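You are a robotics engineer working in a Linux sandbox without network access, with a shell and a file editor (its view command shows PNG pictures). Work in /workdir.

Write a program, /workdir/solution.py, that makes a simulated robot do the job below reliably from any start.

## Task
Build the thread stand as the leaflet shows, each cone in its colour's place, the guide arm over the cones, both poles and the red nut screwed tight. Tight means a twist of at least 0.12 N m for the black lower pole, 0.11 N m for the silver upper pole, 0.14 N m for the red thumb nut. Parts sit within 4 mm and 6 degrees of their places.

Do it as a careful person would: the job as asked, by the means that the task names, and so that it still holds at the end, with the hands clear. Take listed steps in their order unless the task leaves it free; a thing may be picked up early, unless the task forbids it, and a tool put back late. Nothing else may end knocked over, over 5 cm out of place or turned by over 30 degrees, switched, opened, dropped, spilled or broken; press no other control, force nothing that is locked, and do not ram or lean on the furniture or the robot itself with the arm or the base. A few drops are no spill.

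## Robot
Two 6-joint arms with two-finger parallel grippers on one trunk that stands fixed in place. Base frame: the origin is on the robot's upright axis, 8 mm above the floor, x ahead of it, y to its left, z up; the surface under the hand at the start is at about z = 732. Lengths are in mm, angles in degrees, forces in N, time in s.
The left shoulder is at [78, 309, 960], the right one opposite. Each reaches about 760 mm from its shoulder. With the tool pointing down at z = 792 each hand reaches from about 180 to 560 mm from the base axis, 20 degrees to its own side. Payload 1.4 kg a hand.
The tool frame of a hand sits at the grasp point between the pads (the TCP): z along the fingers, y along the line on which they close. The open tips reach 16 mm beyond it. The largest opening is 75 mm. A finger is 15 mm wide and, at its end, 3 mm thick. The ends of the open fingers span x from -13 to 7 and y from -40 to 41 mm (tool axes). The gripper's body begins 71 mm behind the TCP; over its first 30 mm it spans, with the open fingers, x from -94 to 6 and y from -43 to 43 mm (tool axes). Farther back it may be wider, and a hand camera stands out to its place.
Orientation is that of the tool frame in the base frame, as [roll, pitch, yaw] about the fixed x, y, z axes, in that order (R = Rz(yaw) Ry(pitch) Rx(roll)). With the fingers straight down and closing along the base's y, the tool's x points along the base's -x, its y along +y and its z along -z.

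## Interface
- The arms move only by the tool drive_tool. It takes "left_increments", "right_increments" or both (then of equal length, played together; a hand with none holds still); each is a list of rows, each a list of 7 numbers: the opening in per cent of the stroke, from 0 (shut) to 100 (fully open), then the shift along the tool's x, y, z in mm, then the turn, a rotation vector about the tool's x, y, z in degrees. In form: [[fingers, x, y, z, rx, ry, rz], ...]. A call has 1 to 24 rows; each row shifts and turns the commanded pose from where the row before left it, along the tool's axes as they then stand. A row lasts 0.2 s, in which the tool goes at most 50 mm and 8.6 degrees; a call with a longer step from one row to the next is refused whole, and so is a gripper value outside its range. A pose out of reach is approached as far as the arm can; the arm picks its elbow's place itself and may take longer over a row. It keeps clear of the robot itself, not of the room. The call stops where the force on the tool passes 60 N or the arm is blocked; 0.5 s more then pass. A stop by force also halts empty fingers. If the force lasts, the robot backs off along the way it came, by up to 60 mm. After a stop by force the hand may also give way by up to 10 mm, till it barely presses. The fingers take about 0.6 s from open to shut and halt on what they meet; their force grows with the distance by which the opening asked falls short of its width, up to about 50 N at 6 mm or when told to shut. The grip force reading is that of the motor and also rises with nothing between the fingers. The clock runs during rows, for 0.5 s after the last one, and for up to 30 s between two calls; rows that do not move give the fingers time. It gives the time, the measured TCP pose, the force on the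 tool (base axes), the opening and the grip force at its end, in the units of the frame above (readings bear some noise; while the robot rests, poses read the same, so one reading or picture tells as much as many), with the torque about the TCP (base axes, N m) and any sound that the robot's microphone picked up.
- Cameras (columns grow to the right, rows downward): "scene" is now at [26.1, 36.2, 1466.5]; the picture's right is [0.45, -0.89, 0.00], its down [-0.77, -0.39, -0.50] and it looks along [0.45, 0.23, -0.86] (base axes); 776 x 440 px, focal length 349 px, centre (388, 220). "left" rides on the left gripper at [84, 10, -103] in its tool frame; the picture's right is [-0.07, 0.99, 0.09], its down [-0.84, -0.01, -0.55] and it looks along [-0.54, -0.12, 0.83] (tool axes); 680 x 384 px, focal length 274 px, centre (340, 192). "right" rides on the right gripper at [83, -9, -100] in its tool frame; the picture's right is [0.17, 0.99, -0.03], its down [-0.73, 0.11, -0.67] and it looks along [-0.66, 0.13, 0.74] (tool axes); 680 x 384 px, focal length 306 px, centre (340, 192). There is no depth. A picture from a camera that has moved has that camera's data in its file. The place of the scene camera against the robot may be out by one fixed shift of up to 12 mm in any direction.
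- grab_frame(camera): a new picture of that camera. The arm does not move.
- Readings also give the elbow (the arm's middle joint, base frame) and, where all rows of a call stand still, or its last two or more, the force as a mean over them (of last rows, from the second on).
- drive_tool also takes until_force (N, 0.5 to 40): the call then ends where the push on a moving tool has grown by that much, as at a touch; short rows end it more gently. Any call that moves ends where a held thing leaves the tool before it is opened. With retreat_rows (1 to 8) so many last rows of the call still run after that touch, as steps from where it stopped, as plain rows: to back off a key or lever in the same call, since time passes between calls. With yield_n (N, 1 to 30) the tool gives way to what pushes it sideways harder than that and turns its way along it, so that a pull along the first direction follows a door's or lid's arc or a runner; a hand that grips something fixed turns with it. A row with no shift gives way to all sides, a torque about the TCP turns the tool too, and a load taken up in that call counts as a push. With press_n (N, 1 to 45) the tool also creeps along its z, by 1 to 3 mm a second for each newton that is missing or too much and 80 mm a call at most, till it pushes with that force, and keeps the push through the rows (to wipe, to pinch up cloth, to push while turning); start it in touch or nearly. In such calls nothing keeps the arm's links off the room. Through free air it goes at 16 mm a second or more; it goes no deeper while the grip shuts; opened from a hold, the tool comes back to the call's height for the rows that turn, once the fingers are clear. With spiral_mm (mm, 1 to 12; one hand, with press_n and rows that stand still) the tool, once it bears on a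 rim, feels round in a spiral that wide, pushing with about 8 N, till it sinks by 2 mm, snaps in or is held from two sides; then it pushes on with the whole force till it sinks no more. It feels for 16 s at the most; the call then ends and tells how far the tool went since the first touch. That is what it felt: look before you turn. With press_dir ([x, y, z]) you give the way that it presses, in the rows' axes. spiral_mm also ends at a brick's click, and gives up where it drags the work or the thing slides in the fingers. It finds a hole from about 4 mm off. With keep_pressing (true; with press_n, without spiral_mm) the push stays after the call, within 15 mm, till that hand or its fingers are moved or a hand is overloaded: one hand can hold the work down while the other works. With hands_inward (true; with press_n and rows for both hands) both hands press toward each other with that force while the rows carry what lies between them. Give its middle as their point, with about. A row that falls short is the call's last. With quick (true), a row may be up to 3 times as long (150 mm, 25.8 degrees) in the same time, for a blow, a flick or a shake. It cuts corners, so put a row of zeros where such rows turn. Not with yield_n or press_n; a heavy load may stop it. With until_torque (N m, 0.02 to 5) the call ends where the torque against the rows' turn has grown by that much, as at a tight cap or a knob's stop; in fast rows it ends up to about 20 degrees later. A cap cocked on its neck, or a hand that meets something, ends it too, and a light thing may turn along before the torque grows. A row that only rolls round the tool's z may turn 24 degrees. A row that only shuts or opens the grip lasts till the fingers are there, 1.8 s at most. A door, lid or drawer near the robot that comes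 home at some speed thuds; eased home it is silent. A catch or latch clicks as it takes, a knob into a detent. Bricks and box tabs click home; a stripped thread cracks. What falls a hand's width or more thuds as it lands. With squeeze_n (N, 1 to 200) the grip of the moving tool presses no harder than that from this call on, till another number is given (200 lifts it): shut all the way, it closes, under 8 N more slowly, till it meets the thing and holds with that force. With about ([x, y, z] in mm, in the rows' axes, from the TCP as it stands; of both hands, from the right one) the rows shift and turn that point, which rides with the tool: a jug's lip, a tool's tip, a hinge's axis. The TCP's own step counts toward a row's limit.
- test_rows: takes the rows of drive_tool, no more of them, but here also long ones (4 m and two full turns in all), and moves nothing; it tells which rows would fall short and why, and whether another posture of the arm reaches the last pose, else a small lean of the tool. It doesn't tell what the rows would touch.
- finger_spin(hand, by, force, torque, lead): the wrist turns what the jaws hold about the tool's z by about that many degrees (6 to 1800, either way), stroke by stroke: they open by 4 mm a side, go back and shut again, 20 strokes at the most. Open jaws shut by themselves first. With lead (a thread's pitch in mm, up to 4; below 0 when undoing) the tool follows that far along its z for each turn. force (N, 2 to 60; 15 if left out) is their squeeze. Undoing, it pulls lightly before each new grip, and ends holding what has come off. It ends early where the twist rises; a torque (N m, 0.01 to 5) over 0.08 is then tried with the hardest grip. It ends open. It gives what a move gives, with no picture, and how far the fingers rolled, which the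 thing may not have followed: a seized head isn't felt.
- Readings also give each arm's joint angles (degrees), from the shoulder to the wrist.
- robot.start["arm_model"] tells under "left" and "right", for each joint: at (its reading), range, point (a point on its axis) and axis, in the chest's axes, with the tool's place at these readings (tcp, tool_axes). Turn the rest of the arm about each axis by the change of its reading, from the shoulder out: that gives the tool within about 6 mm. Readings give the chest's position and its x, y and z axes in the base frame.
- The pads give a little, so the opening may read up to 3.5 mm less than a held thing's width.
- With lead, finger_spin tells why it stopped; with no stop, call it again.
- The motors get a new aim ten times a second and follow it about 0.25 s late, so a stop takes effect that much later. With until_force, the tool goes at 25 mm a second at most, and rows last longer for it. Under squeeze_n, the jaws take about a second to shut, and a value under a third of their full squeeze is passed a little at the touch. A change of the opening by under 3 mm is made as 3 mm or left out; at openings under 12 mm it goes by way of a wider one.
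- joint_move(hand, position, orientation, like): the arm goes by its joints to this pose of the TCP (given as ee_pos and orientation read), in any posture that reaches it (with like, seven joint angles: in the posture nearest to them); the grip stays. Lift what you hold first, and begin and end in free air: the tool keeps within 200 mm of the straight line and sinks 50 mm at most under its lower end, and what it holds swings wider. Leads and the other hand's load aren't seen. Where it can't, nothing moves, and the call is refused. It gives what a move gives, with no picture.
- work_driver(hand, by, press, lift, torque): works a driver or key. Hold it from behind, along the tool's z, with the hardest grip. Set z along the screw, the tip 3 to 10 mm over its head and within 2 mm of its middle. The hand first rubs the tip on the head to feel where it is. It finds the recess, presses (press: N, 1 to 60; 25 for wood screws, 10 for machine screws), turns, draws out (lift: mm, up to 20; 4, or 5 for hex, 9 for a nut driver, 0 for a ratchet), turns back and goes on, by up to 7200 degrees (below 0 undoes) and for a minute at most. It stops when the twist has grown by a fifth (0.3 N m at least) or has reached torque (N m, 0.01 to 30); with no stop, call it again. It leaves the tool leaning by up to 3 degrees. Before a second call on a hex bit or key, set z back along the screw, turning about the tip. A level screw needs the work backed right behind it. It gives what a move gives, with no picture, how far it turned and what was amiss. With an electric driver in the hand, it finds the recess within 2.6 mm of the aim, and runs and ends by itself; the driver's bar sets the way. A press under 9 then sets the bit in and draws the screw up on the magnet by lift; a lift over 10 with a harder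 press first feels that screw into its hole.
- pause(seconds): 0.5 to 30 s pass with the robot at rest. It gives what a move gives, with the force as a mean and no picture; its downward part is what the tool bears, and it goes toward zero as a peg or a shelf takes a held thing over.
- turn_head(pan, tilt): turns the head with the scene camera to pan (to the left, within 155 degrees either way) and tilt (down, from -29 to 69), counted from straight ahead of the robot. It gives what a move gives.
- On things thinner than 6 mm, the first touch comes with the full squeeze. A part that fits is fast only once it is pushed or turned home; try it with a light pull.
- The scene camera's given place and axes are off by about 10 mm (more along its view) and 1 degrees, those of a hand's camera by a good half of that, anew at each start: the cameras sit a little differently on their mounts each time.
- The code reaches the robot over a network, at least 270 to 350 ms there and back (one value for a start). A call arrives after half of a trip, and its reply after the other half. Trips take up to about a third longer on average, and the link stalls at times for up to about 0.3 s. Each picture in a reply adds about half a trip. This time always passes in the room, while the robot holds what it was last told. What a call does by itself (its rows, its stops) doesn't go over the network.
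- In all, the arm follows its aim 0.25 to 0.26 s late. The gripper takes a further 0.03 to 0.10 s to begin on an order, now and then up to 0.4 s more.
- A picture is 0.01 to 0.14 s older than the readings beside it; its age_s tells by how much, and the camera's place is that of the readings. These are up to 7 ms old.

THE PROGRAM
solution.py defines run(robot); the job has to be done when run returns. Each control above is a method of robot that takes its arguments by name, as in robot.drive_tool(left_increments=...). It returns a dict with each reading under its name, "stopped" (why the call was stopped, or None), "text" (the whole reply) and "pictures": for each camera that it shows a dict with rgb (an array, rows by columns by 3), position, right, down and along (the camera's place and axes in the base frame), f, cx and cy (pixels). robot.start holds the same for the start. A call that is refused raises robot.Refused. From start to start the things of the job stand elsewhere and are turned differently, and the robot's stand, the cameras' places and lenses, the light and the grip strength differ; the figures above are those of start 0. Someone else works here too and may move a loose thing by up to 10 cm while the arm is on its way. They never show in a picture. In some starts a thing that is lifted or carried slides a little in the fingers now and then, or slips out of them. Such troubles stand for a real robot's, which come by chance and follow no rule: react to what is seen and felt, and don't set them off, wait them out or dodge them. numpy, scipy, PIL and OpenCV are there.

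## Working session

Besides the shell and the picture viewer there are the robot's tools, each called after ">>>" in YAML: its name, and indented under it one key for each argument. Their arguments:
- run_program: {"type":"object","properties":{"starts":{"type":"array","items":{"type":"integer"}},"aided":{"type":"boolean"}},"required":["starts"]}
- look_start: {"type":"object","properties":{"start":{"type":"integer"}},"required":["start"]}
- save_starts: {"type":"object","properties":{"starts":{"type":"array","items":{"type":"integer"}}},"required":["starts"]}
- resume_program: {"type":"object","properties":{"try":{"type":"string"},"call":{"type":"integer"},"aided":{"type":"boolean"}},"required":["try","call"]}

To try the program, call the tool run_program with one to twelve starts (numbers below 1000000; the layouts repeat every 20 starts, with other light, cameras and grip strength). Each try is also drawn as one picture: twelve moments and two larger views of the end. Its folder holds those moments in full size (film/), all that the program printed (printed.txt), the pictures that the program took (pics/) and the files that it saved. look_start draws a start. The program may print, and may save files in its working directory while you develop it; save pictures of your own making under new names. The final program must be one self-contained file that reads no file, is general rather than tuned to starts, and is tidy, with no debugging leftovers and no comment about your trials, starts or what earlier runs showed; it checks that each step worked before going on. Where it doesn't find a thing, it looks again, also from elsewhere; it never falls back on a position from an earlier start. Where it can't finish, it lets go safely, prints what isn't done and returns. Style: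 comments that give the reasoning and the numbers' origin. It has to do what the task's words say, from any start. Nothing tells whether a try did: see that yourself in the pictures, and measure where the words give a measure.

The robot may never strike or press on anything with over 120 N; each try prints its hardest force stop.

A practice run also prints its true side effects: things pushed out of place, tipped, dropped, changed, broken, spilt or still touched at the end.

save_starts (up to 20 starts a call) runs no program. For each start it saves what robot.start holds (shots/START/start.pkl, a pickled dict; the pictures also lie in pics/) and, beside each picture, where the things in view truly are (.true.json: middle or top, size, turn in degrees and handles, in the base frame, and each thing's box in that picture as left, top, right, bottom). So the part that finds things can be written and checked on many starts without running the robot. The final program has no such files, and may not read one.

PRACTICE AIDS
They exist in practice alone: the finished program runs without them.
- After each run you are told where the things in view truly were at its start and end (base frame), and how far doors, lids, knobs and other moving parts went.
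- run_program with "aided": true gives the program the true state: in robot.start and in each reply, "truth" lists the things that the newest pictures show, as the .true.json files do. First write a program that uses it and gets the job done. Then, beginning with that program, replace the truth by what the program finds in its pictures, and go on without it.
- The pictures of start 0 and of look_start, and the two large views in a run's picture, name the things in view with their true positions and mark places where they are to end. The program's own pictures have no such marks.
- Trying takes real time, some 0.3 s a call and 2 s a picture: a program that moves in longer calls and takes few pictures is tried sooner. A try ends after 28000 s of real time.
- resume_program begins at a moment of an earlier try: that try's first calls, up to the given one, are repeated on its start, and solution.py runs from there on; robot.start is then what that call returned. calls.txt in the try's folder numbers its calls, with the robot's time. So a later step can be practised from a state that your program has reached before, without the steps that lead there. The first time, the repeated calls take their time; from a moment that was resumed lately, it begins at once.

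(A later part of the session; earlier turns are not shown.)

```bash
cd /workdir && cat src/d_world.py && sed -n 1,140p src/c_kin.py
```

```text
# ----------------------------------------------------------------------------
# Pictures.
# ----------------------------------------------------------------------------
class View:
    """One picture, with the camera frame that took it."""

    def __init__(self, picture, camera):
        self.camera, self.f = camera, float(picture["f"])
        self.centre = np.array([picture["cx"], picture["cy"]]) - 0.5       # pixel centres lie on whole numbers
        self.rgb = np.asarray(picture["rgb"], np.float32)
        self.smooth = cv2.GaussianBlur(self.rgb, (0, 0), 0.6)
        self.size = np.array(self.rgb.shape[1::-1])
        # An edge must stand out from the camera's grain, which most neighbours differ by.
        self.grain = max(1.0, float(np.median(norm(self.smooth[::3, 2::3] - self.smooth[::3, :-2:3], axis=2))))
        self.maps, self.tones, self.changed, self.found = None, None, None, []

    def project(self, P, C=None):
        C = self.camera.pose() if C is None else C
        local = (P - C[:3, 3]) @ C[:3, :3]
        return local[..., :2] / np.maximum(local[..., 2:], 1.0) * self.f + self.centre

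    def inside(self, uv, border=4):
        return ((uv > border) & (uv < self.size - 1 - border)).all(-1)

    def on_plane(self, uv, z):
        """Where the rays through these pixels meet a level plane."""
        C = self.camera.pose()
        flat = (np.asarray(uv, float) - self.centre) / self.f
        ray = np.concatenate([flat, np.ones_like(flat[..., :1])], -1) @ C[:3, :3].T
        return C[:3, 3] + ray * (z - C[2, 3]) / np.minimum(ray[..., 2:], -1e-3)

    def edge_maps(self):
        """For eight directions, how clearly an edge crosses each pixel that way (0 to 1)."""
        if self.maps is None:
            soft = cv2.GaussianBlur(self.rgb, (0, 0), 1.0)
            gx, gy = cv2.Sobel(soft, -1, 1, 0, scale=1 / 8), cv2.Sobel(soft, -1, 0, 1, scale=1 / 8)
            xx, xy, yy = (np.einsum("ijk,ijk->ij", a, b) for a, b in ((gx, gx), (gx, gy), (gy, gy)))
            power = xx + yy + 1e-6
            strength = np.sqrt(power) / (np.sqrt(power) + 2 * self.grain) * power / (power + 0.3 * self.grain ** 2)
            c, s = (xx - yy) / power, 2 * xy / power
            self.maps = np.array([cv2.GaussianBlur(strength * np.maximum(c * np.cos(a) + s * np.sin(a), 0) ** 2,
                                                   (0, 0), 0.8) for a in np.arange(8, dtype=np.float32) * np.pi / 4])
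        return self.maps

    def nearest_edges(self, uv, normals, reach):
        """For each point, how far along its normal the likeliest edge is, and a weight for it."""
        along = np.arange(-2.5 * reach - 2, 2.5 * reach + 2.01, 0.5)
        line = uv[:, None] + along[:, None] * normals[:, None]
        beside = normals[:, None, ::-1] * [1, -1]
        profile = np.mean([cv2.remap(self.smooth, (line + k * beside).astype(np.float32), None, cv2.INTER_LINEAR,
                                     borderMode=cv2.BORDER_REPLICATE) for k in (-1, 0, 1)], axis=0)
        slope = norm(profile[:, 4:] - profile[:, :-4], axis=2) / self.grain
        left, mid, right, along = slope[:, :-2], slope[:, 1:-1], slope[:, 2:], along[3:-3]
        merit = (mid > left) * (mid >= right) * (mid > 1.8) * np.minimum(mid, 12) * np.exp(-0.5 * (along / reach) ** 2)
        best = np.arange(len(uv)), merit.argmax(1)
        left, mid, right, found = left[best], mid[best], right[best], merit[best] > 0
        offset = along[best[1]] + 0.25 * (left - right) / np.minimum(left - 2 * mid + right, -1e-6)
        return np.where(found, offset, 0), np.where(found, np.minimum(mid / 7, 1), 0)


class Outline:
    """The visible edge points of a body in one picture, in the body's frame."""

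    def __init__(self, body, view, points, tangents, sure):
        self.body, self.view, self.points, self.tangents, self.sure = body, view, points, tangents, sure

    def predict(self, C, camera_twists):
        """Pixels, normals, and how the pixels move with the state (n x 2 x state)."""
        body, view = self.body, self.view
        T = body.pose()
        P = apply(T, self.points * body.scale())
        uv = view.project(P, C)
        normals = unit(view.project(P + 0.1 * self.tangents @ T[:3, :3].T, C) - uv)[:, ::-1] * [1, -1]
        depth = np.maximum((P - C[:3, 3]) @ C[:3, 2], 1.0)
        per_mm = (view.f * C[:3, :2].T - (uv - view.centre)[:, :, None] * C[:3, 2]) / depth[:, None, None]
        J = np.concatenate([per_mm, np.cross(P[:, None], per_mm)], 2).reshape(-1, 6) @ (body.twists() - camera_twists)
        J = J.reshape(len(P), 2, -1)
        if body.size is not None:
            J[:, :, body.size[0]] = np.einsum("nij,nj->ni", per_mm, P - body.root().pose()[:3, 3])
        return uv, normals, J


def hand_bodies(T, gap):
    """(shape, pose, scale) of the fingers, the palm and the camera with the tool at T."""
    fingers = [(shape, T @ pose(p=Y * side * gap / 2), 1.0) for side, shape in FINGERS.items()]
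    return fingers + [(PALM, T, 1.0), (HOUSING, T, 1.0)]


class World:
    """The belief, the bodies that it is about, and the fitting of pictures to them."""
    FOUND = 0.55        # a fit in the right place finds 0.7 to 1 of its edges, one in clutter about 0.3

    def __init__(self, start):
        self.belief = belief = Belief()
        self.table, self.head = Table(belief), Head(belief)
        self.size = belief.add([1.0], [0.025])
        self.leaflet_size = belief.add([1.0], [0.0])
        self.arms = {hand: Arm(belief, hand, start) for hand in HANDS}
        # The spreads of the cameras' places are the task's figures.
        self.cameras = {"scene": Frame(self.head, np.eye(4), [7, 7, 11, 0.8, 0.8, 0.8])}
        for hand, arm in self.arms.items():
            mount = inv(read_pose(start, hand)) @ camera_pose(start["pictures"][hand])
            self.cameras[hand] = Frame(arm, mount, [4, 4, 4, 0.4, 0.4, 0.4])
        self.things = []
        self.missed = {}            # for a kind, the body of the one that was last missed
        self.phantoms = []          # (kind, place) of dismissed finds
        self.unseen_height = 120.0  # hands stay this far over the table until the survey is done
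        self.backdrop = None        # the head's pictures without the arms
        self.table_top = None       # the table's outline, once the scene camera has seen it

    def table_z(self):
        return self.table.pose()[2, 3]

    def add(self, kind, parent, local, spread):
        self.things.append(Thing(kind, self.leaflet_size if kind == "leaflet" else self.size, parent, local, spread))
        return self.things[-1]

    def forget(self, thing):
        for rider in [t for t in self.things if t.parent is thing]:
            self.forget(rider)
        self.things.remove(thing)
        self.belief.reset(thing.index, 0, np.zeros(6))
        self.belief.free += list(thing.index)

    def miss(self, thing):
        """Forget a thing that has left its place."""
        self.missed[thing.kind] = thing.shape, thing.pose(), thing.scale()
        self.forget(thing)

    def dismiss(self, thing):
        """Forget a find that a closer look didn't bear out, and don't be fooled by it again."""
        self.phantoms.append((thing.kind, thing.point(thing.shape.middle)))
        if thing in self.things:
            self.forget(thing)

    def all(self, kind):
        return [t for t in self.things if t.kind == kind]

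    def one(self, kind):
        return next(iter(self.all(kind)), None)

    def held(self, hand):
        return next((t for t in self.things if t.parent is self.arms[hand]), None)

    def arm_bodies(self, hand, q=None, gap=None):
        arm = self.arms[hand]
        frames = arm.frames(q)
        return (hand_bodies(frames[6], arm.gap if gap is None else gap)
                + [(WRIST, frames[3], 1.0), (FOREARM, frames[2], 1.0), (UPPER_ARM, frames[1], 1.0)])

    def robot_bodies(self, hands=HANDS):
        return [body for hand in hands for body in self.arm_bodies(hand)] + [(TRUNK, np.eye(4), 1.0)]

    def view(self, name, picture):
        read = camera_pose(picture)
        if name == "scene":
            self.head.read = read
        else:
            self.arms[name].moved_to(read @ inv(self.cameras[name].local))
        return View(picture, self.cameras[name])

    def blockers(self, hands=HANDS):
        """All that can hide an edge: (shape, inverse pose, scale, thing or None)."""
        return ([(t.shape, inv(t.pose()), t.scale(), t) for t in self.things]
                + [(shape, inv(T), 1.0, None) for shape, T, _ in self.robot_bodies(hands)])

    def visible(self, P, eye, blockers, owner=None):
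        """Which points the eye sees. Other bodies are grown, since their edges confuse too."""
        seen = np.ones(len(P), bool)
        middle = P.mean(0)
        width, way = norm(P - middle, axis=1).max(), unit(middle - eye)
        for shape, into, scale, thing in blockers:
            local_eye = apply(into, eye) / scale
            to_middle = shape.middle - local_eye
            if shape is HOUSING and norm(to_middle) < 75:
                continue        # the eye's own
            if norm(to_middle) ** 2 - (to_middle @ into[:3, :3] @ way) ** 2 < (shape.radius + 2 * width + 5) ** 2:
                grow = -0.15 if thing is not None and (thing is owner or thing.kind in CARRIERS) else 1.0
                seen &= ~shape.hides(apply(into, P) / scale, local_eye, grow)
        return seen

    def outline(self, view, body, blockers):
        """The body's visible edges, or None if too little of it shows."""
        C, T, scale = view.camera.pose(), body.pose(), body.scale()
        eye = apply(inv(T), C[:3, 3]) / scale
        points, tangents, sure = body.shape.edges(eye, norm(eye - body.shape.middle) / view.f)
        P = apply(T, points * scale)
        # Closer than 65 mm, the model's own errors would be more than a pixel.
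        seen = view.inside(view.project(P, C)) & ((P - C[:3, 3]) @ C[:3, 2] > 65)
        if seen.any():
            seen[seen] = self.visible(P[seen], C[:3, 3], blockers, body)
            body.shown = seen.sum() / max(1, (~body.shape.hides(points, eye, -0.15)).sum())
        return Outline(body, view, points[seen], tangents[seen], sure[seen]) if (seen & sure).sum() >= 8 else None

    def predict(self, view, outlines):
        C, V = view.camera.pose(), view.camera.twists()
        return [outline.predict(C, V) for outline in outlines]

    def search(self, view, outlines, ignore=None):
        """Move the state to where the outlines lie best on edges, within its doubt."""
        belief = self.belief
        uv, normals, J = (np.concatenate(column) for column in zip(*self.predict(view, outlines)))
        some = np.linspace(0, len(uv) - 1, min(len(uv), 160)).astype(int)
        uv, normals, J = uv[some], normals[some], J[some].reshape(2 * len(some), -1)
        # The few ways in which the doubt can shift the picture, and by how many pixels each.
        JP = J @ belief.P
        power, modes = np.linalg.eigh(JP @ J.T)
        keep = np.flatnonzero(power > 0.6 ** 2 * len(uv))[::-1][:6]
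        if not len(keep):
            return
        power, modes = power[keep], modes[:, keep]
        pixels = np.sqrt(power / len(uv))
        maps = view.edge_maps() if ignore is None else view.edge_maps() * ~ignore
        way = np.round(np.arctan2(normals[:, 1], normals[:, 0]) / np.pi * 8).astype(int) % 8

        def merit(tries):
            at = np.clip(np.round(uv + ((tries * np.sqrt(power)) @ modes.T).reshape(len(tries), -1, 2)),
                         0, view.size - 1).astype(int)
            return maps[way, at[..., 1], at[..., 0]].mean(1) - 0.004 * (tries ** 2).sum(1)

        step = 1.5
        while np.prod(2 * np.floor(3.2 * pixels / step) + 1) > 12000:
            step *= 1.1
        tries = np.array(list(itertools.product(*[np.arange(-n, n + 1) * step / p
                                                  for p, n in zip(pixels, np.floor(3.2 * pixels / step))])))
        best = tries[np.argsort(-merit(tries))[:12]]
        random = np.random.default_rng(0)
        for width in step * 0.6 ** np.arange(1, 6):
            near = best[:, None] + random.normal(size=(len(best), 50, len(keep))) * np.minimum(width / pixels, 1)
            near[:, 0] = best
            merits = merit(near.reshape(-1, len(keep))).reshape(len(best), -1)
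            best = near[np.arange(len(best)), merits.argmax(1)]
        belief.x += JP.T @ modes @ (best[merits.max(1).argmax()] / np.sqrt(power))

    def refine(self, view, outlines, prior):
        """Iterated Kalman update from the state prior. Returns the covariance that goes with
        the new state, and which points of each outline lie on edges."""
        belief = self.belief
        for reach in (2.5, 1.8, 1.3, 1.0, 0.8):
            rows, misfits, hits = [], [], []
            for outline, (uv, normals, J) in zip(outlines, self.predict(view, outlines)):
                offset, weight = view.nearest_edges(uv, normals, reach)
                hits.append((np.abs(offset) < 1.1) & (weight > 0))
                weight = np.sqrt(weight * min(1, 80 / len(uv))) / (1 + (1.5 * offset / reach) ** 2) / (0.5 * reach)
                # Edge errors aren't independent: the model is good to 0.2 mm, and steel mirrors what is
                # behind it, so a whole outline may be shifted, swollen or tapered. Take that part out.
                distance = norm(apply(outline.body.pose(), outline.points.mean(0)) - view.camera.pose()[:3, 3])
                outward = (uv - uv.mean(0)) / (norm(uv.std(0)) + 1e-6)
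                swell = np.sign((outward * normals).sum(1, keepdims=True)) * (2.5 if outline.body.kind in STEEL else 1)
                common = np.c_[normals, swell, swell * outward]
                u, s, _ = np.linalg.svd(common * weight[:, None] * np.hypot(0.15, 0.15 * view.f / distance), False)
                block = np.c_[np.einsum("ni,nij->nj", normals, J), offset] * weight[:, None]
                block -= u @ ((1 - 1 / np.sqrt(1 + s * s))[:, None] * (u.T @ block))
                rows.append(block[:, :-1])
                misfits.append(block[:, -1])
            H, misfit = np.vstack(rows), np.concatenate(misfits)
            used = np.flatnonzero(H.any(0) & (belief.P.diagonal() > 0))
            H, P = H[:, used], belief.P[used]
            information = H.T @ H
            gain = np.linalg.solve(np.eye(len(used)) + P[:, used] @ information, P).T
            belief.x = prior + gain @ H.T @ (misfit + H @ (belief.x - prior)[used])
        P = belief.P - gain @ information @ P
        return (P + P.T) / 2, hits

    def fit(self, view, bodies, blockers, accept=None, ignore=None):
        """Fit bodies to a picture together, and keep what is learnt from those that match."""
        belief, prior = self.belief, self.belief.x.copy()
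        outlines = [o for o in (self.outline(view, body, blockers) for body in bodies) if o]
        if not outlines:
            return []
        self.search(view, outlines, ignore)
        while outlines:
            P, hits = self.refine(view, outlines, prior)
            for outline, hit in zip(outlines, hits):
                outline.body.match, outline.body.support = hit[outline.sure].mean(), hit.mean()
            good = [o for o in outlines if o.body.match >= self.FOUND and (accept is None or accept(o.body))]
            if len(good) == len(outlines):
                belief.P = P
                return [o.body for o in good]
            if sum(min(len(o.points), 60) for o in good) < 0.35 * sum(min(len(o.points), 60) for o in outlines):
                break
            outlines = good
        belief.x = prior
        return []

    def fit_fingers(self, view, hand):
        return len(self.fit(view, [Finger(self.arms[hand], side) for side in FINGERS], [])) == 2

    def fit_camera(self, view, things):
        """Fit well known things together. If most of them don't match, try again with more play in the arm."""
        belief, arm, fits = self.belief, view.camera.parent, []
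        prior = belief.x, belief.P
        for play in (0, 5):
            belief.x, belief.P = prior[0].copy(), prior[1].copy()
            if play:
                arm.strain(play)
            found = self.fit(view, things, self.blockers())
            shown = [t for t in things if t.match is not None and t.parent is not arm]
            share = np.average([t in found for t in shown], weights=[t.shown for t in shown]) if shown else 1
            fits.append((share - 0.04 * play, found, belief.x, belief.P, [(t.match, t.support) for t in things]))
            if share > 0.65 or arm is self.head:
                break
        _, found, belief.x, belief.P, matches = max(fits, key=lambda fit: fit[0])
        for thing, match in zip(things, matches):
            thing.match, thing.support = match
        return found

    def track(self, view):
        """Fit a picture to the known things: the well known ones together, which fixes the
        camera, then each doubtful one by itself. Returns those that were found."""
        belief = self.belief
        for thing in self.things:
            thing.shown, thing.match = 0.0, None
            if thing.parent is self.table:
                thing.loosen(lying(0.04, 0.01 * (thing.kind in CARRIERS), 0))
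        steady = [t for t in self.things if t.steady or t.root() is not t and not t.built
                  or t.parent is self.table and self.unseen_height and t.kind != "leaflet"]
        found = self.fit_camera(view, steady)
        for thing in sorted(self.things, key=lambda t: -t.shape.radius):
            if thing not in steady and thing.kind != "leaflet":
                found += self.fit(view, [thing], self.blockers(), lambda t: has_colour(self, view, t))
        for thing in self.things:
            thing.local = nudged(thing.local, belief.x[thing.index])
            belief.x[thing.index] = 0
            thing.steady |= thing in found and view.camera.parent is not self.head
        return found


# ----------------------------------------------------------------------------
# The arms. Link lengths and joint ranges are those of robot.start["arm_model"];
# the angles are base, shoulder, elbow, wrist pitch, wrist yaw and roll.
# ----------------------------------------------------------------------------
HANDS = ("left", "right")
OTHER = {"left": "right", "right": "left"}
ROOTS = {"left": np.array([60.0, 300.0, 960.0]), "right": np.array([60.0, -300.0, 960.0])}
LINKS = np.array([(0, 0, 0), (20, 0, 0), (0, 0, 264), (-60, 0, 245), (0, 0, 74), (0, 0, 0)], float)
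AXES = np.array([Z, Y, Y, Y, -X, Z])
TO_TCP = np.array([44.0, 0.0, 166.3])
# Some degrees inside the stops; the elbow is straight at 14 degrees and must stay bent.
JOINT_LOW = np.array([-110, -60, 24, -85, -75, -114.0])
JOINT_HIGH = np.array([110, 114, 168, 85, 75, 114.0])
# Rough masses (kg) and their places in each link; how much they bend the joints is estimated.
MASSES = [(0, (0, 0, 0)), (1.0, (0, 0, 132)), (0.8, (-30, 0, 122)), (0.45, (0, 0, 37)), (0.4, (0, 0, 0)),
          (0.7, (4, 0, 81))]
POINTING_DOWN = np.diag([-1.0, 1.0, -1.0])


def link_frames(hand, q):
    """The frames of the six links, then of the tool."""
    R, p, frames = np.eye(3), ROOTS[hand], np.tile(np.eye(4), (7, 1, 1))
    for i in range(6):
        p = p + R @ LINKS[i]
        R = R @ turn(AXES[i] * q[i])
        frames[i, :3, :3], frames[i, :3, 3] = R, p
    frames[6, :3, :3], frames[6, :3, 3] = R, p + R @ TO_TCP
    return frames


def joints_for(hand, T):
    """The joint angles for a tool pose, elbow up, or None beyond the arm's length."""
    wrist = T[:3, 3] - T[:3, :3] @ TO_TCP - ROOTS[hand]
    base = heading(wrist)
    R = turn(-Z * base) @ T[:3, :3]
    yaw, lean = np.arcsin(np.clip(R[1, 2], -1, 1)) / RAD, np.arctan2(R[0, 2], R[2, 2]) % (2 * np.pi)
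    out = np.hypot(wrist[0], wrist[1]) - LINKS[1, 0] - LINKS[4, 2] * np.sin(lean)
    up = wrist[2] - LINKS[4, 2] * np.cos(lean)
    upper, fore = LINKS[2, 2], norm(LINKS[3])
    cosine = (out * out + up * up - upper * upper - fore * fore) / (2 * upper * fore)
    if abs(cosine) > 1:
        return None
    bend = np.arccos(cosine)
    shoulder = (np.arctan2(out, up) - np.arctan2(fore * np.sin(bend), upper + fore * cosine)) / RAD
    elbow = (bend + np.arctan2(-LINKS[3, 0], LINKS[3, 2])) / RAD
    roll = heading(turn(X * yaw) @ turn(-Y * lean / RAD) @ R[:, 0])
    return np.array([base, shoulder, elbow, lean / RAD - shoulder - elbow, yaw, roll])


def joint_room(q):
    """Degrees left to the nearest joint limit."""
    return -99.0 if q is None else min((q - JOINT_LOW).min(), (JOINT_HIGH - q).min())


def joint_axes(frames):
    return np.einsum("ijk,ik->ij", frames[:6, :3, :3], AXES)


def gravity_torques(frames):
    """N m on each joint from the links beyond it."""
    weights = np.array([m * 9.81e-3 for m, _ in MASSES])
    places = np.array([apply(T, at) for T, (_, at) in zip(frames, MASSES)])
    beyond = np.triu(np.ones((6, 6))) * weights
    lever = beyond @ places - beyond.sum(1)[:, None] * frames[:6, :3, 3]
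    axes = joint_axes(frames)
    return lever[:, 0] * axes[:, 1] - lever[:, 1] * axes[:, 0]


def tool_turn(yaw, pitch):
    """Fingers closing level and leaning by pitch from straight down, toward the heading yaw."""
    return turn(Z * yaw) @ turn(-Y * pitch) @ POINTING_DOWN


def yaw_of(T):
    return heading(T[:3, 1]) - 90


def turn_twists(axes, points):
    """Columns (v, w): a point p moves by v + w x p for a degree about each axis."""
    return np.hstack([np.cross(points, axes), axes]).T * RAD


def free_twists(R, point):
    """The same for a mm along and a degree about each of the axes R at a point."""
    return np.hstack([np.vstack([R, np.zeros((3, 3))]), turn_twists(R.T, np.tile(point, (3, 1)))])


def nudged(T, step):
    return pose(turn(step[3:]) @ T[:3, :3], T[:3, 3] + step[:3])


def camera_pose(picture):
    u, _, v = np.linalg.svd(np.array([picture["right"], picture["down"], picture["along"]]).T)
    return pose(u @ v, picture["position"])


def read_pose(reply, hand):
    R = Rotation.from_euler("xyz", reply[hand + "_orientation"], degrees=True).as_matrix()
    return pose(R, reply[hand + "_ee_pos"])


# ----------------------------------------------------------------------------
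# What is known. One Kalman filter holds the errors of both arms and of the three
# cameras, the table's height, the kit's size and the pose of every thing, so each
# picture improves all of them. Frames give their pose and how it moves with the state.
# ----------------------------------------------------------------------------
class Belief:
    SIZE = 270

    def __init__(self):
        self.x, self.P = np.zeros(self.SIZE), np.zeros((self.SIZE, self.SIZE))
        self.free = list(range(self.SIZE))

    def add(self, mean, spread):
        index = np.array([self.free.pop(0) for _ in spread])
        self.reset(index, mean, spread)
        return index

    def reset(self, index, mean, spread):
        self.x[index], self.P[index, :], self.P[:, index] = mean, 0, 0
        self.loosen(index, spread)

    def loosen(self, index, spread):
        """Add doubt: standard deviations, or a matrix whose columns are independent errors."""
        spread = np.diag(spread) if np.ndim(spread) == 1 else np.asarray(spread)
        self.P[np.ix_(index, index)] += spread @ spread.T

    def twists(self, *blocks):
        V = np.zeros((6, self.SIZE))
        for index, columns in blocks:
            V[:, index] = columns
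        return V


class Table:
    def __init__(self, belief):
        self.belief = belief
        self.index = belief.add([738.0], [8.0])     # "about 732", and the stand differs by a centimetre
```

```bash
cd /workdir && cat src/e_find.py
```

```text
# ----------------------------------------------------------------------------
# Finding things by colour. Colours are taken against the grey table in the same
# picture, as logarithms, which cancels the light and the camera's colour cast:
# (lightness, red against green, blue against green), lowest and highest.
# ----------------------------------------------------------------------------
COLOURS = {
    "foot": ((-1.5, -0.3, 0.035), (-0.25, -0.02, 0.35)),
    "rack": ((-1.4, 0.13, -0.9), (0.1, 0.55, -0.2)),
    "guide arm": ((-9, -9, -0.9), (0.1, -0.22, -0.16)),
    "teal cone": ((-9, -9, -0.16), (0, -0.35, 0.4)),
    "orange cone": ((-9, 0.4, -9), (0.1, 1.1, -0.33)),
    "cream cone": ((-1.0, -0.05, -0.4), (0.4, 0.16, -0.07)),
    "dish": ((-9, -0.12, -0.2), (-0.8, 0.25, 0.09)),
    "lower pole": ((-9, -0.15, -0.5), (-0.95, 0.55, 0.15)),
    "nut": ((-9, 0.65, -0.55), (0, 9, 0.4)),
    "eyelet": ((-1.5, 0.17, 0.02), (0.4, 0.8, 0.45)),
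}
CARRIERS = {"rack": RACK_TOP, "foot": FOOT_TOP, "guide arm": GUIDE_TOP}      # flat things that others may lie on
KIT = {"foot": 1, "rack": 1, "guide arm": 1, "teal cone": 1, "orange cone": 1, "cream cone": 1, "lower pole": 1,
       "dish": 3, "centre": 3, "nut": 1, "eyelet": 3, "upper pole": 1, "spindle": 3}


def paint(view, bodies, grow=0):
    """The pixels that these (shape, pose, scale) cover."""
    mask, C = np.zeros(view.rgb.shape[:2], np.uint8), view.camera.pose()
    for shape, T, scale in bodies:
        for cloud in shape.clouds:
            P = apply(T, cloud * scale)
            P = P[(P - C[:3, 3]) @ C[:3, 2] > 15]
            if len(P) > 2:
                corners = cv2.convexHull(np.round(view.project(P, C) * 8).astype(np.int32))
                cv2.fillConvexPoly(mask, corners, 1, shift=3)
    return cv2.dilate(mask, np.ones((2 * grow + 1,) * 2, np.uint8)) > 0


def bodies_of(things):
    return [(t.shape, t.pose(), t.scale()) for t in things]


def within_reach(world, P, inset=-10):
    """Whether a point lies over the table and within an arm's length (760) of a shoulder."""
    return (np.hypot(P[0] - 60, abs(P[1]) - 300) < 780
            and cv2.pointPolygonTest(world.table_top, (float(P[0]), float(P[1])), True) > inset)


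def sample(image, uv):
    return cv2.remap(image, np.asarray(uv, np.float32), None, cv2.INTER_LINEAR, borderMode=cv2.BORDER_REPLICATE)


def tones(world, view):
    """The picture as (lightness, red, blue) against the bare table."""
    if view.tones is None:
        logs = np.log(view.smooth + 4)
        raw = np.dstack([logs.mean(2), logs[..., 0] - logs[..., 1], logs[..., 2] - logs[..., 1]])
        grid = np.dstack(np.meshgrid(np.arange(0, view.size[0], 4), np.arange(0, view.size[1], 4)))
        P, some = view.on_plane(grid, world.table_z()), raw[::4, ::4]
        grey = (np.abs(some[..., 1:]).max(2) < 0.25) & (some[..., 0] > np.percentile(some[..., 0], 95) - 0.6)
        bare = grey & (np.abs(P[..., 0] - 480) < 220) & (np.abs(P[..., 1] - 150) < 480)
        bare &= ~paint(view, bodies_of(world.things))[::4, ::4]
        view.tones = raw - np.median(some[bare if bare.sum() > 100 else grey if grey.any() else ...], axis=0)
    return view.tones


def table_mask(world, view):
    return cv2.inRange(tones(world, view), (-0.4, -0.07, -0.07), (0.25, 0.07, 0.07))


def find_table(world, view):
    """Widen the table's outline by the largest patch of its grey in this picture."""
    mask = cv2.morphologyEx(table_mask(world, view), cv2.MORPH_OPEN, np.ones((7, 7), np.uint8))
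    mask[paint(view, world.robot_bodies(), 12)] = 0
    patches, _ = cv2.findContours(mask, cv2.RETR_EXTERNAL, cv2.CHAIN_APPROX_SIMPLE)
    corners = view.on_plane(max(patches, key=cv2.contourArea), world.table_z())[..., :2].astype(np.float32)
    world.table_top = cv2.convexHull(corners if world.table_top is None else np.vstack([corners, world.table_top]))


def note_changes(world, view):
    """Mark what differs from the head's earlier pictures. While a part is missing, these are kept as they were."""
    if world.backdrop is None:
        world.backdrop = view.smooth.copy()
        return
    if world.missed:
        view.changed = norm(view.smooth - world.backdrop, axis=2) > 5 * view.grain
    if all(len(world.all(kind)) == count for kind, count in KIT.items()):
        bare = ~paint(view, world.robot_bodies(), 6)
        world.backdrop[bare] = view.smooth[bare]


def centre_contrast(world, view, tops):
    """How clearly a centre's top shows at each of these points: a light disc (r = 15)
    with a dark hole (r = 4), lighter than most of what is around it."""
    tone = tones(world, view)
    hole, top, around = (sample(tone, view.project(tops[:, None] + ring(r, 0, 12))) for r in (0.8, 9.5, 19.5))
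    top_light = np.percentile(top[..., 0], 20, axis=1)
    neutral = np.abs(np.median(top[..., 1:], axis=1)).max(1) < 0.12
    return neutral * np.min([top_light + 0.25, top_light - hole[..., 0].mean(1),
                             np.percentile(top[..., 0] - around[..., 0], 25, axis=1)], axis=0)


def colour_mask(world, view, kind):
    tone = tones(world, view)
    if kind in COLOURS:
        return cv2.inRange(tone, *COLOURS[kind]) > 0
    # White and steel have the table's hue, so they are told by their lightness against what is around.
    light = np.clip(tone[..., 0] * 100 + 180, 0, 255).astype(np.uint8)
    around = cv2.medianBlur(np.maximum(light, 150)[::3, ::3], 31)
    against = light - cv2.resize(around, tuple(view.size.tolist())).astype(float)
    if kind == "centre":
        return (against > 9) & (np.abs(tone[..., 1:]).max(2) < 0.09)
    return (np.abs(against) > 12) & (np.abs(tone[..., 1:]).max(2) < 0.4)


def has_colour(world, view, thing):
    """Whether the picture has the thing's colour where the thing is believed to show."""
    if thing.kind == "centre" and thing.parent is world.table and tilt_of(thing.pose()) < 5:
        return centre_contrast(world, view, thing.point(ring(2, thing.shape.high[2], 6))).max() > 0.02
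    P = thing.point(thing.shape.cloud[::len(thing.shape.cloud) // 300 + 1])
    uv = view.project(P)
    seen = view.inside(uv) & world.visible(P, view.camera.pose()[:3, 3], world.blockers(), thing)
    pixels = tuple(np.round(uv[seen, ::-1]).astype(int).T)
    if not seen.any():
        return True
    if thing.kind in COLOURS:
        return colour_mask(world, view, thing.kind)[pixels].mean() > 0.3
    return thing.match > 0.25 and colour_mask(world, view, "lower pole")[pixels].mean() < 0.35


def resting_pose(kind, R, scale):
    """The pose of a part that is turned by R and rests with its middle over the origin."""
    shape = SHAPES[kind]
    return pose(R, -scale * (level(R @ shape.middle) + Z * (shape.cloud @ R[2]).min()))


# How far a fallen part's axis is from upright, by its profile; an eyelet also rests on stem and rim.
FALLEN_TILTS = {"eyelet": (54, 90), "spindle": (90,), "lower pole": (90,), "upper pole": (90,), "centre": (100,),
                "nut": (90,), **{cone: (94,) for cone in CONES}}


def resting_turns(kind, fallen):
    """The ways a part can be turned as it rests on a level face."""
    if kind in CARRIERS:
        turns = [turn(Z * yaw) for yaw in range(0, 360, 6)]
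    else:
        turns = [np.eye(3)]
        if fallen:
            turns += [turn(X * 180)] * (kind in ("eyelet", "nut", "centre"))
            turns += [turn(Z * yaw) @ turn(X * tilt)
                      for tilt in FALLEN_TILTS.get(kind, ()) for yaw in range(0, 360, 15)]
    return turns


def resting_place(world, view, kind, uv, height):
    """The point under a thing whose middle, height above its support, shows at uv."""
    for carrier in world.things if kind not in CARRIERS else ():
        if carrier.kind in CARRIERS and carrier.parent is world.table:
            top = CARRIERS[carrier.kind] * carrier.scale()
            P = view.on_plane(uv, world.table_z() + top + height) - Z * height
            if carrier.shape.distance(apply(inv(carrier.pose()), [P - Z]) / carrier.scale())[0] < 1:
                return P
    return view.on_plane(uv, world.table_z() + height) - Z * height


def best_overlap(world, view, kind, mask, unknown, blob, turns):
    """The resting poses, moved to where their silhouettes cover a blob best: (overlap, pose)."""
    shape, scale, results = SHAPES[kind], world.belief.x[world.size][0], []
    left, top, width, height = blob
    middle = np.array([left + (width - 1) / 2, top + (height - 1) / 2])
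    for rest in (resting_pose(kind, R, scale) for R in turns):
        lift = apply(rest, shape.middle * scale)[2]
        drawn = paint(view, [(shape, shifted(rest, resting_place(world, view, kind, middle, lift)), scale)])
        x, y, w, h = cv2.boundingRect(drawn.astype(np.uint8))
        if not w:
            continue
        # The silhouette with a border of three pixels, slid over the blob.
        inner = np.pad(drawn[y:y + h, x:x + w], 3).astype(np.float32)
        border = cv2.dilate(inner, np.ones((7, 7), np.uint8)) - inner
        slide = np.abs([width - w, height - h]) // 2 + np.array([w, h]) // 4 + 2
        size, at = tuple((2 * slide + [w + 6, h + 6]).tolist()), (x + (w - 1) / 2, y + (h - 1) / 2)
        coloured, hidden = cv2.getRectSubPix(mask, size, at), cv2.getRectSubPix(unknown, size, at)
        covered, spilt, covered_up = (cv2.matchTemplate(a, b, cv2.TM_CCORR)
                                      for a, b in ((coloured, inner), (coloured, border), (hidden, inner)))
        overlap = covered / (inner.sum() - 0.8 * covered_up + spilt)
        _, best, _, where = cv2.minMaxLoc(overlap)
        uv = middle + (where - slide) * (best > 0)
        results.append((best, shifted(rest, resting_place(world, view, kind, uv, lift))))
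    return sorted(results, key=lambda result: -result[0])


def overlaps_others(world, thing):
    P = thing.point(thing.shape.cloud[::3])
    return any(t is not thing and t.kind not in CARRIERS
               and t.shape.distance(apply(inv(t.pose()), P) / t.scale()).min() < -5 for t in world.things)


def guess_by_colour(world, view, kind, unknown, fallen):
    """Poses whose silhouettes cover patches of the kind's colour, the best first."""
    shape, eye = SHAPES[kind], view.camera.pose()[:3, 3]
    mask = colour_mask(world, view, kind) & ~unknown
    joined = cv2.morphologyEx(mask.astype(np.uint8), cv2.MORPH_CLOSE, np.ones((3, 3), np.uint8))
    _, _, stats, middles = cv2.connectedComponentsWithStats(joined)
    mask, unknown, guesses = mask.astype(np.float32), unknown.astype(np.float32), []
    for (*blob, area), middle in zip(stats[1:], middles[1:]):
        if area < 4:
            continue
        P = view.on_plane(middle, world.table_z() + shape.middle[2])
        across = 2 * shape.radius * view.f / norm(P - eye)
        if within_reach(world, P) and area > 0.02 * across ** 2 and 0.25 * across < max(blob[2:]) < 4 * across:
            guesses += best_overlap(world, view, kind, mask, unknown, blob, resting_turns(kind, fallen))[:1]
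    last = world.missed.get(kind)       # a thing that is missed is most likely near where it was
    guesses.sort(key=lambda guess: (apart(guess[1], last[1])[0] / 800 if last else 0) - guess[0])
    return [T for overlap, T in guesses if overlap > (0.4 if kind in COLOURS else 0.2)]


def guess_centres(world, view, unknown):
    """Poses of upright centres, from dark dots that a light disc surrounds."""
    light = cv2.GaussianBlur(tones(world, view)[..., 0], (0, 0), 0.8)
    dots = (light == cv2.erode(light, np.ones((5, 5)))) & (light < cv2.blur(light, (15, 15)) + 0.02) & ~unknown
    height, guesses = SHAPES["centre"].high[2], []
    dots = np.argwhere(dots)[:30000, ::-1]
    for floor in world.table_z() + np.array([0, FOOT_TOP]) if len(dots) else ():
        contrast = centre_contrast(world, view, view.on_plane(dots, floor + height))
        for i in np.flatnonzero(contrast > 0.05):
            place = resting_place(world, view, "centre", dots[i], height)
            if abs(place[2] - floor) < 6 and within_reach(world, place):
                guesses.append((contrast[i], pose(p=place)))
    return [T for _, T in sorted(guesses, key=lambda guess: -guess[0])]


def plausible(world, view, thing):
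    middle = thing.point(thing.shape.middle)
    return (has_colour(world, view, thing) and not overlaps_others(world, thing)
            and not any(kind == thing.kind and norm(middle - place) < 15 for kind, place in world.phantoms))


def try_pose(world, view, kind, T, spread, ignore=None):
    """Add a thing to the world if the picture shows it about at T."""
    thing = world.add(kind, world.table, inv(world.table.pose()) @ T, spread)
    if world.fit(view, [thing], world.blockers(), lambda t: plausible(world, view, t), ignore):
        return thing
    world.forget(thing)
    return None


def trial(world, view, kind, T, spread, ignore=None):
    """How well try_pose would match, and at which pose. Nothing is changed."""
    before = world.belief.x.copy(), world.belief.P.copy()
    thing = try_pose(world, view, kind, T, spread, ignore)
    result = (thing.support, thing.pose()) if thing else (0.0, T)
    if thing:
        world.forget(thing)
    world.belief.x, world.belief.P = before
    return result


def freedom(kind, T, shift, leaning=False):
    """The doubt in a guessed pose. A part that leans on an edge may be at any height and tilt."""
    spin = 4.0 * (kind in CARRIERS) + 10.0 * (5 < tilt_of(T) < 175)
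    return lying(shift, spin, 6, 10) if leaning else lying(shift, spin)


def coverage(world, view, thing):
    """How well a thing's silhouette and its colour in the picture cover each other."""
    inner, mask = paint(view, bodies_of([thing])), colour_mask(world, view, thing.kind)
    return (inner & mask).sum() / (1 + (inner | mask & paint(view, bodies_of([thing]), 6)).sum())


def likeliest_pose(world, shots, kind, T):
    """Of all the ways in which a part can rest about at T, the one that suits some (view, blockers) best.
    Returns the share of its edges that show, the pose, and whether it leans on something."""
    belief, scale, results = world.belief, world.belief.x[world.size][0], []
    before, first, shape = (belief.x, belief.P), shots[0][0], SHAPES[kind]
    blob = cv2.boundingRect(paint(first, [(shape, T, scale)]).astype(np.uint8))
    mask = colour_mask(world, first, kind).astype(np.float32) * (kind in COLOURS)
    turns = [turn(Z * heading(T[:3, 0]))] if kind in CARRIERS else resting_turns(kind, True)
    guesses = [(T, True)] + [(T, False) for _, T in best_overlap(world, first, kind, mask, 0 * mask, blob, turns)]
    for T, leaning in guesses:
        belief.x, belief.P = before[0].copy(), np.zeros_like(before[1])
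        spread = freedom(kind, T, 1 + shape.radius / 8, leaning)
        thing = world.add(kind, world.table, inv(world.table.pose()) @ T, spread)
        support = covered = 0.0
        for view, blockers in shots:
            thing.loosen(lying(0.3, height=0))
            world.fit(view, [thing], blockers + [(shape, inv(thing.pose()), scale, thing)])
            support += thing.support / len(shots)
            covered += coverage(world, view, thing) / len(shots)
        # The right face leads by 0.1 to 0.4. A leaning pose can mimic any other, so it has to do clearly better.
        merit = support + covered - 0.12 * leaning + 0.04 * (tilt_of(T) < 5)
        results.append((merit, support, thing.pose(), leaning))
        world.forget(thing)
    belief.x, belief.P = before
    return max(results, key=lambda result: result[0])[1:]


def find_one(world, view, kind, fallen=False):
    """Look in a picture for one more thing of a kind; add it to the world if it is there."""
    # White and steel have no colour of their own. Where it is known what has changed, they are sought only there.
    by_change = fallen and kind not in COLOURS and view.changed is not None
    vague = kind in CARRIERS or fallen and kind not in COLOURS and not by_change
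    others = [t for t in world.things if t.kind not in CARRIERS or vague or t.kind == "rack" and kind in CONES]
    unknown = paint(view, bodies_of(others) + world.robot_bodies(), 1)
    if by_change:
        unknown |= ~view.changed
    if kind == "centre" and not fallen:
        guesses = guess_centres(world, view, unknown)
    else:
        guesses = guess_by_colour(world, view, kind, unknown, fallen)
    for T, leaning in itertools.product(guesses[:5], (False, True)[:1 + fallen]):
        # The rack's board is square, so its holes and block have to tell its front.
        spins = (0, 90, 180, 270) if kind == "rack" else (0,)
        spin = min(spins, key=lambda spin: abs(wrap(heading(T[:3, 1]) + spin)))
        ray = view.camera.pose()[:3, 3] - T[:3, 3]
        T = shifted(T @ pose(turn(Z * spin)), 9 * leaning * unit(ray))
        thing = try_pose(world, view, kind, T, freedom(kind, T, 2 + 0.004 * norm(ray), leaning))
        if thing:
            return thing
    return None


def find_leaflet(world, view):
    """Slide the leaflet's pattern of ink and paper over the table behind the foot."""
    ink = on_leaflet([(-130, 232), (-150, 238), (-170, 240), (-185, 240), (135, 60), (150, 65), (172, 65), (185, 60),
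                      (145, 35), (175, 35), (-55, 218), (40, 222), (70, 217), (150, 224), (180, 217), (-165, 128),
                      (-140, 122), (-70, 126), (-40, 120)])
    paper = on_leaflet([(u, v) for u in (-195, -95, 10, 95, 205) for v in (272, 95)]
                       + [(60, 308), (120, 308), (190, 308), (-160, 205), (160, 18), (100, 45), (-110, 45),
                          (10, 45), (105, 150), (205, 150), (10, 150)])
    light = cv2.GaussianBlur(tones(world, view)[..., 0], (0, 0), 1.2)
    foot, C, guesses = world.one("foot").pose()[:3, 3], view.camera.pose(), []
    places = foot + np.array(list(itertools.product(range(40, 400, 7), range(-350, 550, 7), [0])))
    for yaw, size in itertools.product(range(-122, -57, 4), np.arange(0.76, 1.07, 0.05)):
        R = turn(Z * yaw)
        dark, bright = (sample(light, view.project(places[:, None] + P @ R.T * size, C)) for P in (ink, paper))
        contrast = bright.mean(1) - 2 * bright.std(1) - np.maximum(dark, -0.9).mean(1)
        guesses.append((contrast.max(), size, pose(R, level(places[contrast.argmax()]))))
    for _, size, T in sorted(guesses, key=lambda guess: -guess[0])[:3]:
        world.belief.reset(world.leaflet_size, size, [0.025])
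        leaflet = world.add("leaflet", world.table, T, lying(8, 3, 2, 0.5))
        if world.fit(view, [leaflet], world.blockers(), lambda t: t.match > 0.75):
            break
        world.forget(leaflet)


def read_colour_order(world, view):
    """The cones from left to right, from step 6 and from the picture of the finished stand.
    None unless one order fits clearly best."""
    leaflet, tone = world.one("leaflet"), tones(world, view)
    printed = {"teal cone": (-0.7, 0.0), "orange cone": (0.6, -0.5), "cream cone": (0.05, -0.2)}
    misfits = dict.fromkeys(itertools.permutations(CONES), 0.0)
    for spots in ([(-77.5, 164), (-53.5, 160), (-30.5, 156)], [(34.5, 46), (54.5, 42.5), (72, 39)]):
        P = leaflet.point(on_leaflet(spots))
        uv = np.round(view.project(P)).astype(int)
        if (view.inside(uv) & world.visible(P, view.camera.pose()[:3, 3], world.blockers(), leaflet)).all():
            for order in misfits:
                misfits[order] += np.sum((tone[uv[:, 1], uv[:, 0], 1:] - [printed[cone] for cone in order]) ** 2)
    first, second = sorted(misfits, key=misfits.get)[:2]
    return first if misfits[second] - misfits[first] > 0.2 else None


def find_on_rack(world, view, kind):
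    """The poles mirror the rack, so there they show by their edges rather than their colour.
    They stand behind its block, one on either side."""
    rack = world.one("rack")
    if rack is None:
        return None
    others = paint(view, bodies_of([t for t in world.things if t is not rack]), 2)
    trials = [trial(world, view, kind, pose(p=rack.point([x, 63, RACK_TOP])), lying(11), others) for x in (-43, 43)]
    support, T = max(trials, key=lambda result: result[0])
    return try_pose(world, view, kind, T, lying(4), others) if support > 0.65 else None


def find_missing(world, view):
    """Add whatever of the kit isn't known yet and shows in this picture."""
    for kind, count in KIT.items():
        while kind != "spindle" and len(world.all(kind)) < count:
            thing = (find_on_rack if "pole" in kind else find_one)(world, view, kind)
            if thing is None:
                break
            if kind == "rack":
                for place in RACK_SPINDLES:
                    world.add("spindle", thing, pose(p=place), lying(0.2, tilt=0.4))
        if kind == "foot" and world.one("foot") and not world.one("leaflet") and view.camera.parent is world.head:
            find_leaflet(world, view)


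def refit(world, view, thing):
    """Try whether the picture agrees clearly better if the thing has moved a little.
    In a hand it may have slid farther; to believe that takes a still better fit."""
    before, match, support = world.belief.P, thing.match, thing.support
    held = isinstance(thing.parent, Arm)

    def better(t):
        # Between the fingers it is too dark to go by colour.
        likely = plausible if t.parent is world.table else has_colour
        return t.support > support + gain and (held or t.match > 0.7 and likely(world, view, t))

    for width, gain in ((1, 0.15), (2.7, 0.3))[:1 + (held and support < 0.65)]:
        world.belief.P = before.copy()
        thing.loosen(width * thing.leeway())
        if world.fit(view, [thing], world.blockers(), better):
            return True
    world.belief.P, thing.match, thing.support = before, match, support
    return False


def relocate(world, view, carrier):
    """Look all over a picture for the foot or the rack; what stands on it goes along."""
    family = [t for t in world.things if t.root() is carrier]
    world.things = [t for t in world.things if t not in family]
    twin = find_one(world, view, carrier.kind)
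    if twin:
        carrier.put(world.table, twin.relative(), lying(2, 1))
        world.forget(twin)
    world.things = family + world.things


def in_plain_view(view, thing):
    """Whether most of a thing shows, and from above. At a grazing angle, things merge with those behind."""
    return thing.shown > 0.5 and unit(view.camera.pose()[:3, 3] - thing.point(thing.shape.middle))[2] > 0.33


def keep_up(world, view):
    """Track the known things in a picture. One that doesn't match is looked for close by. A loose
    one is forgotten if its colour has gone too: someone has moved it, or it never was there."""
    found = world.track(view)
    for thing in list(world.things):
        if thing.match is None or thing.shown < 0.3:
            continue
        if isinstance(thing.parent, Arm):
            if (found or thing.parent is view.camera.parent) and thing.support < 0.85 and refit(world, view, thing):
                found.append(thing)
        elif found and thing not in found and (thing.parent is not world.table or in_plain_view(view, thing)):
            if refit(world, view, thing):
                found.append(thing)
            elif thing.kind in ("foot", "rack"):
                relocate(world, view, thing)
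            elif thing.parent is world.table and not has_colour(world, view, thing):
                world.miss(thing)
    return found
```

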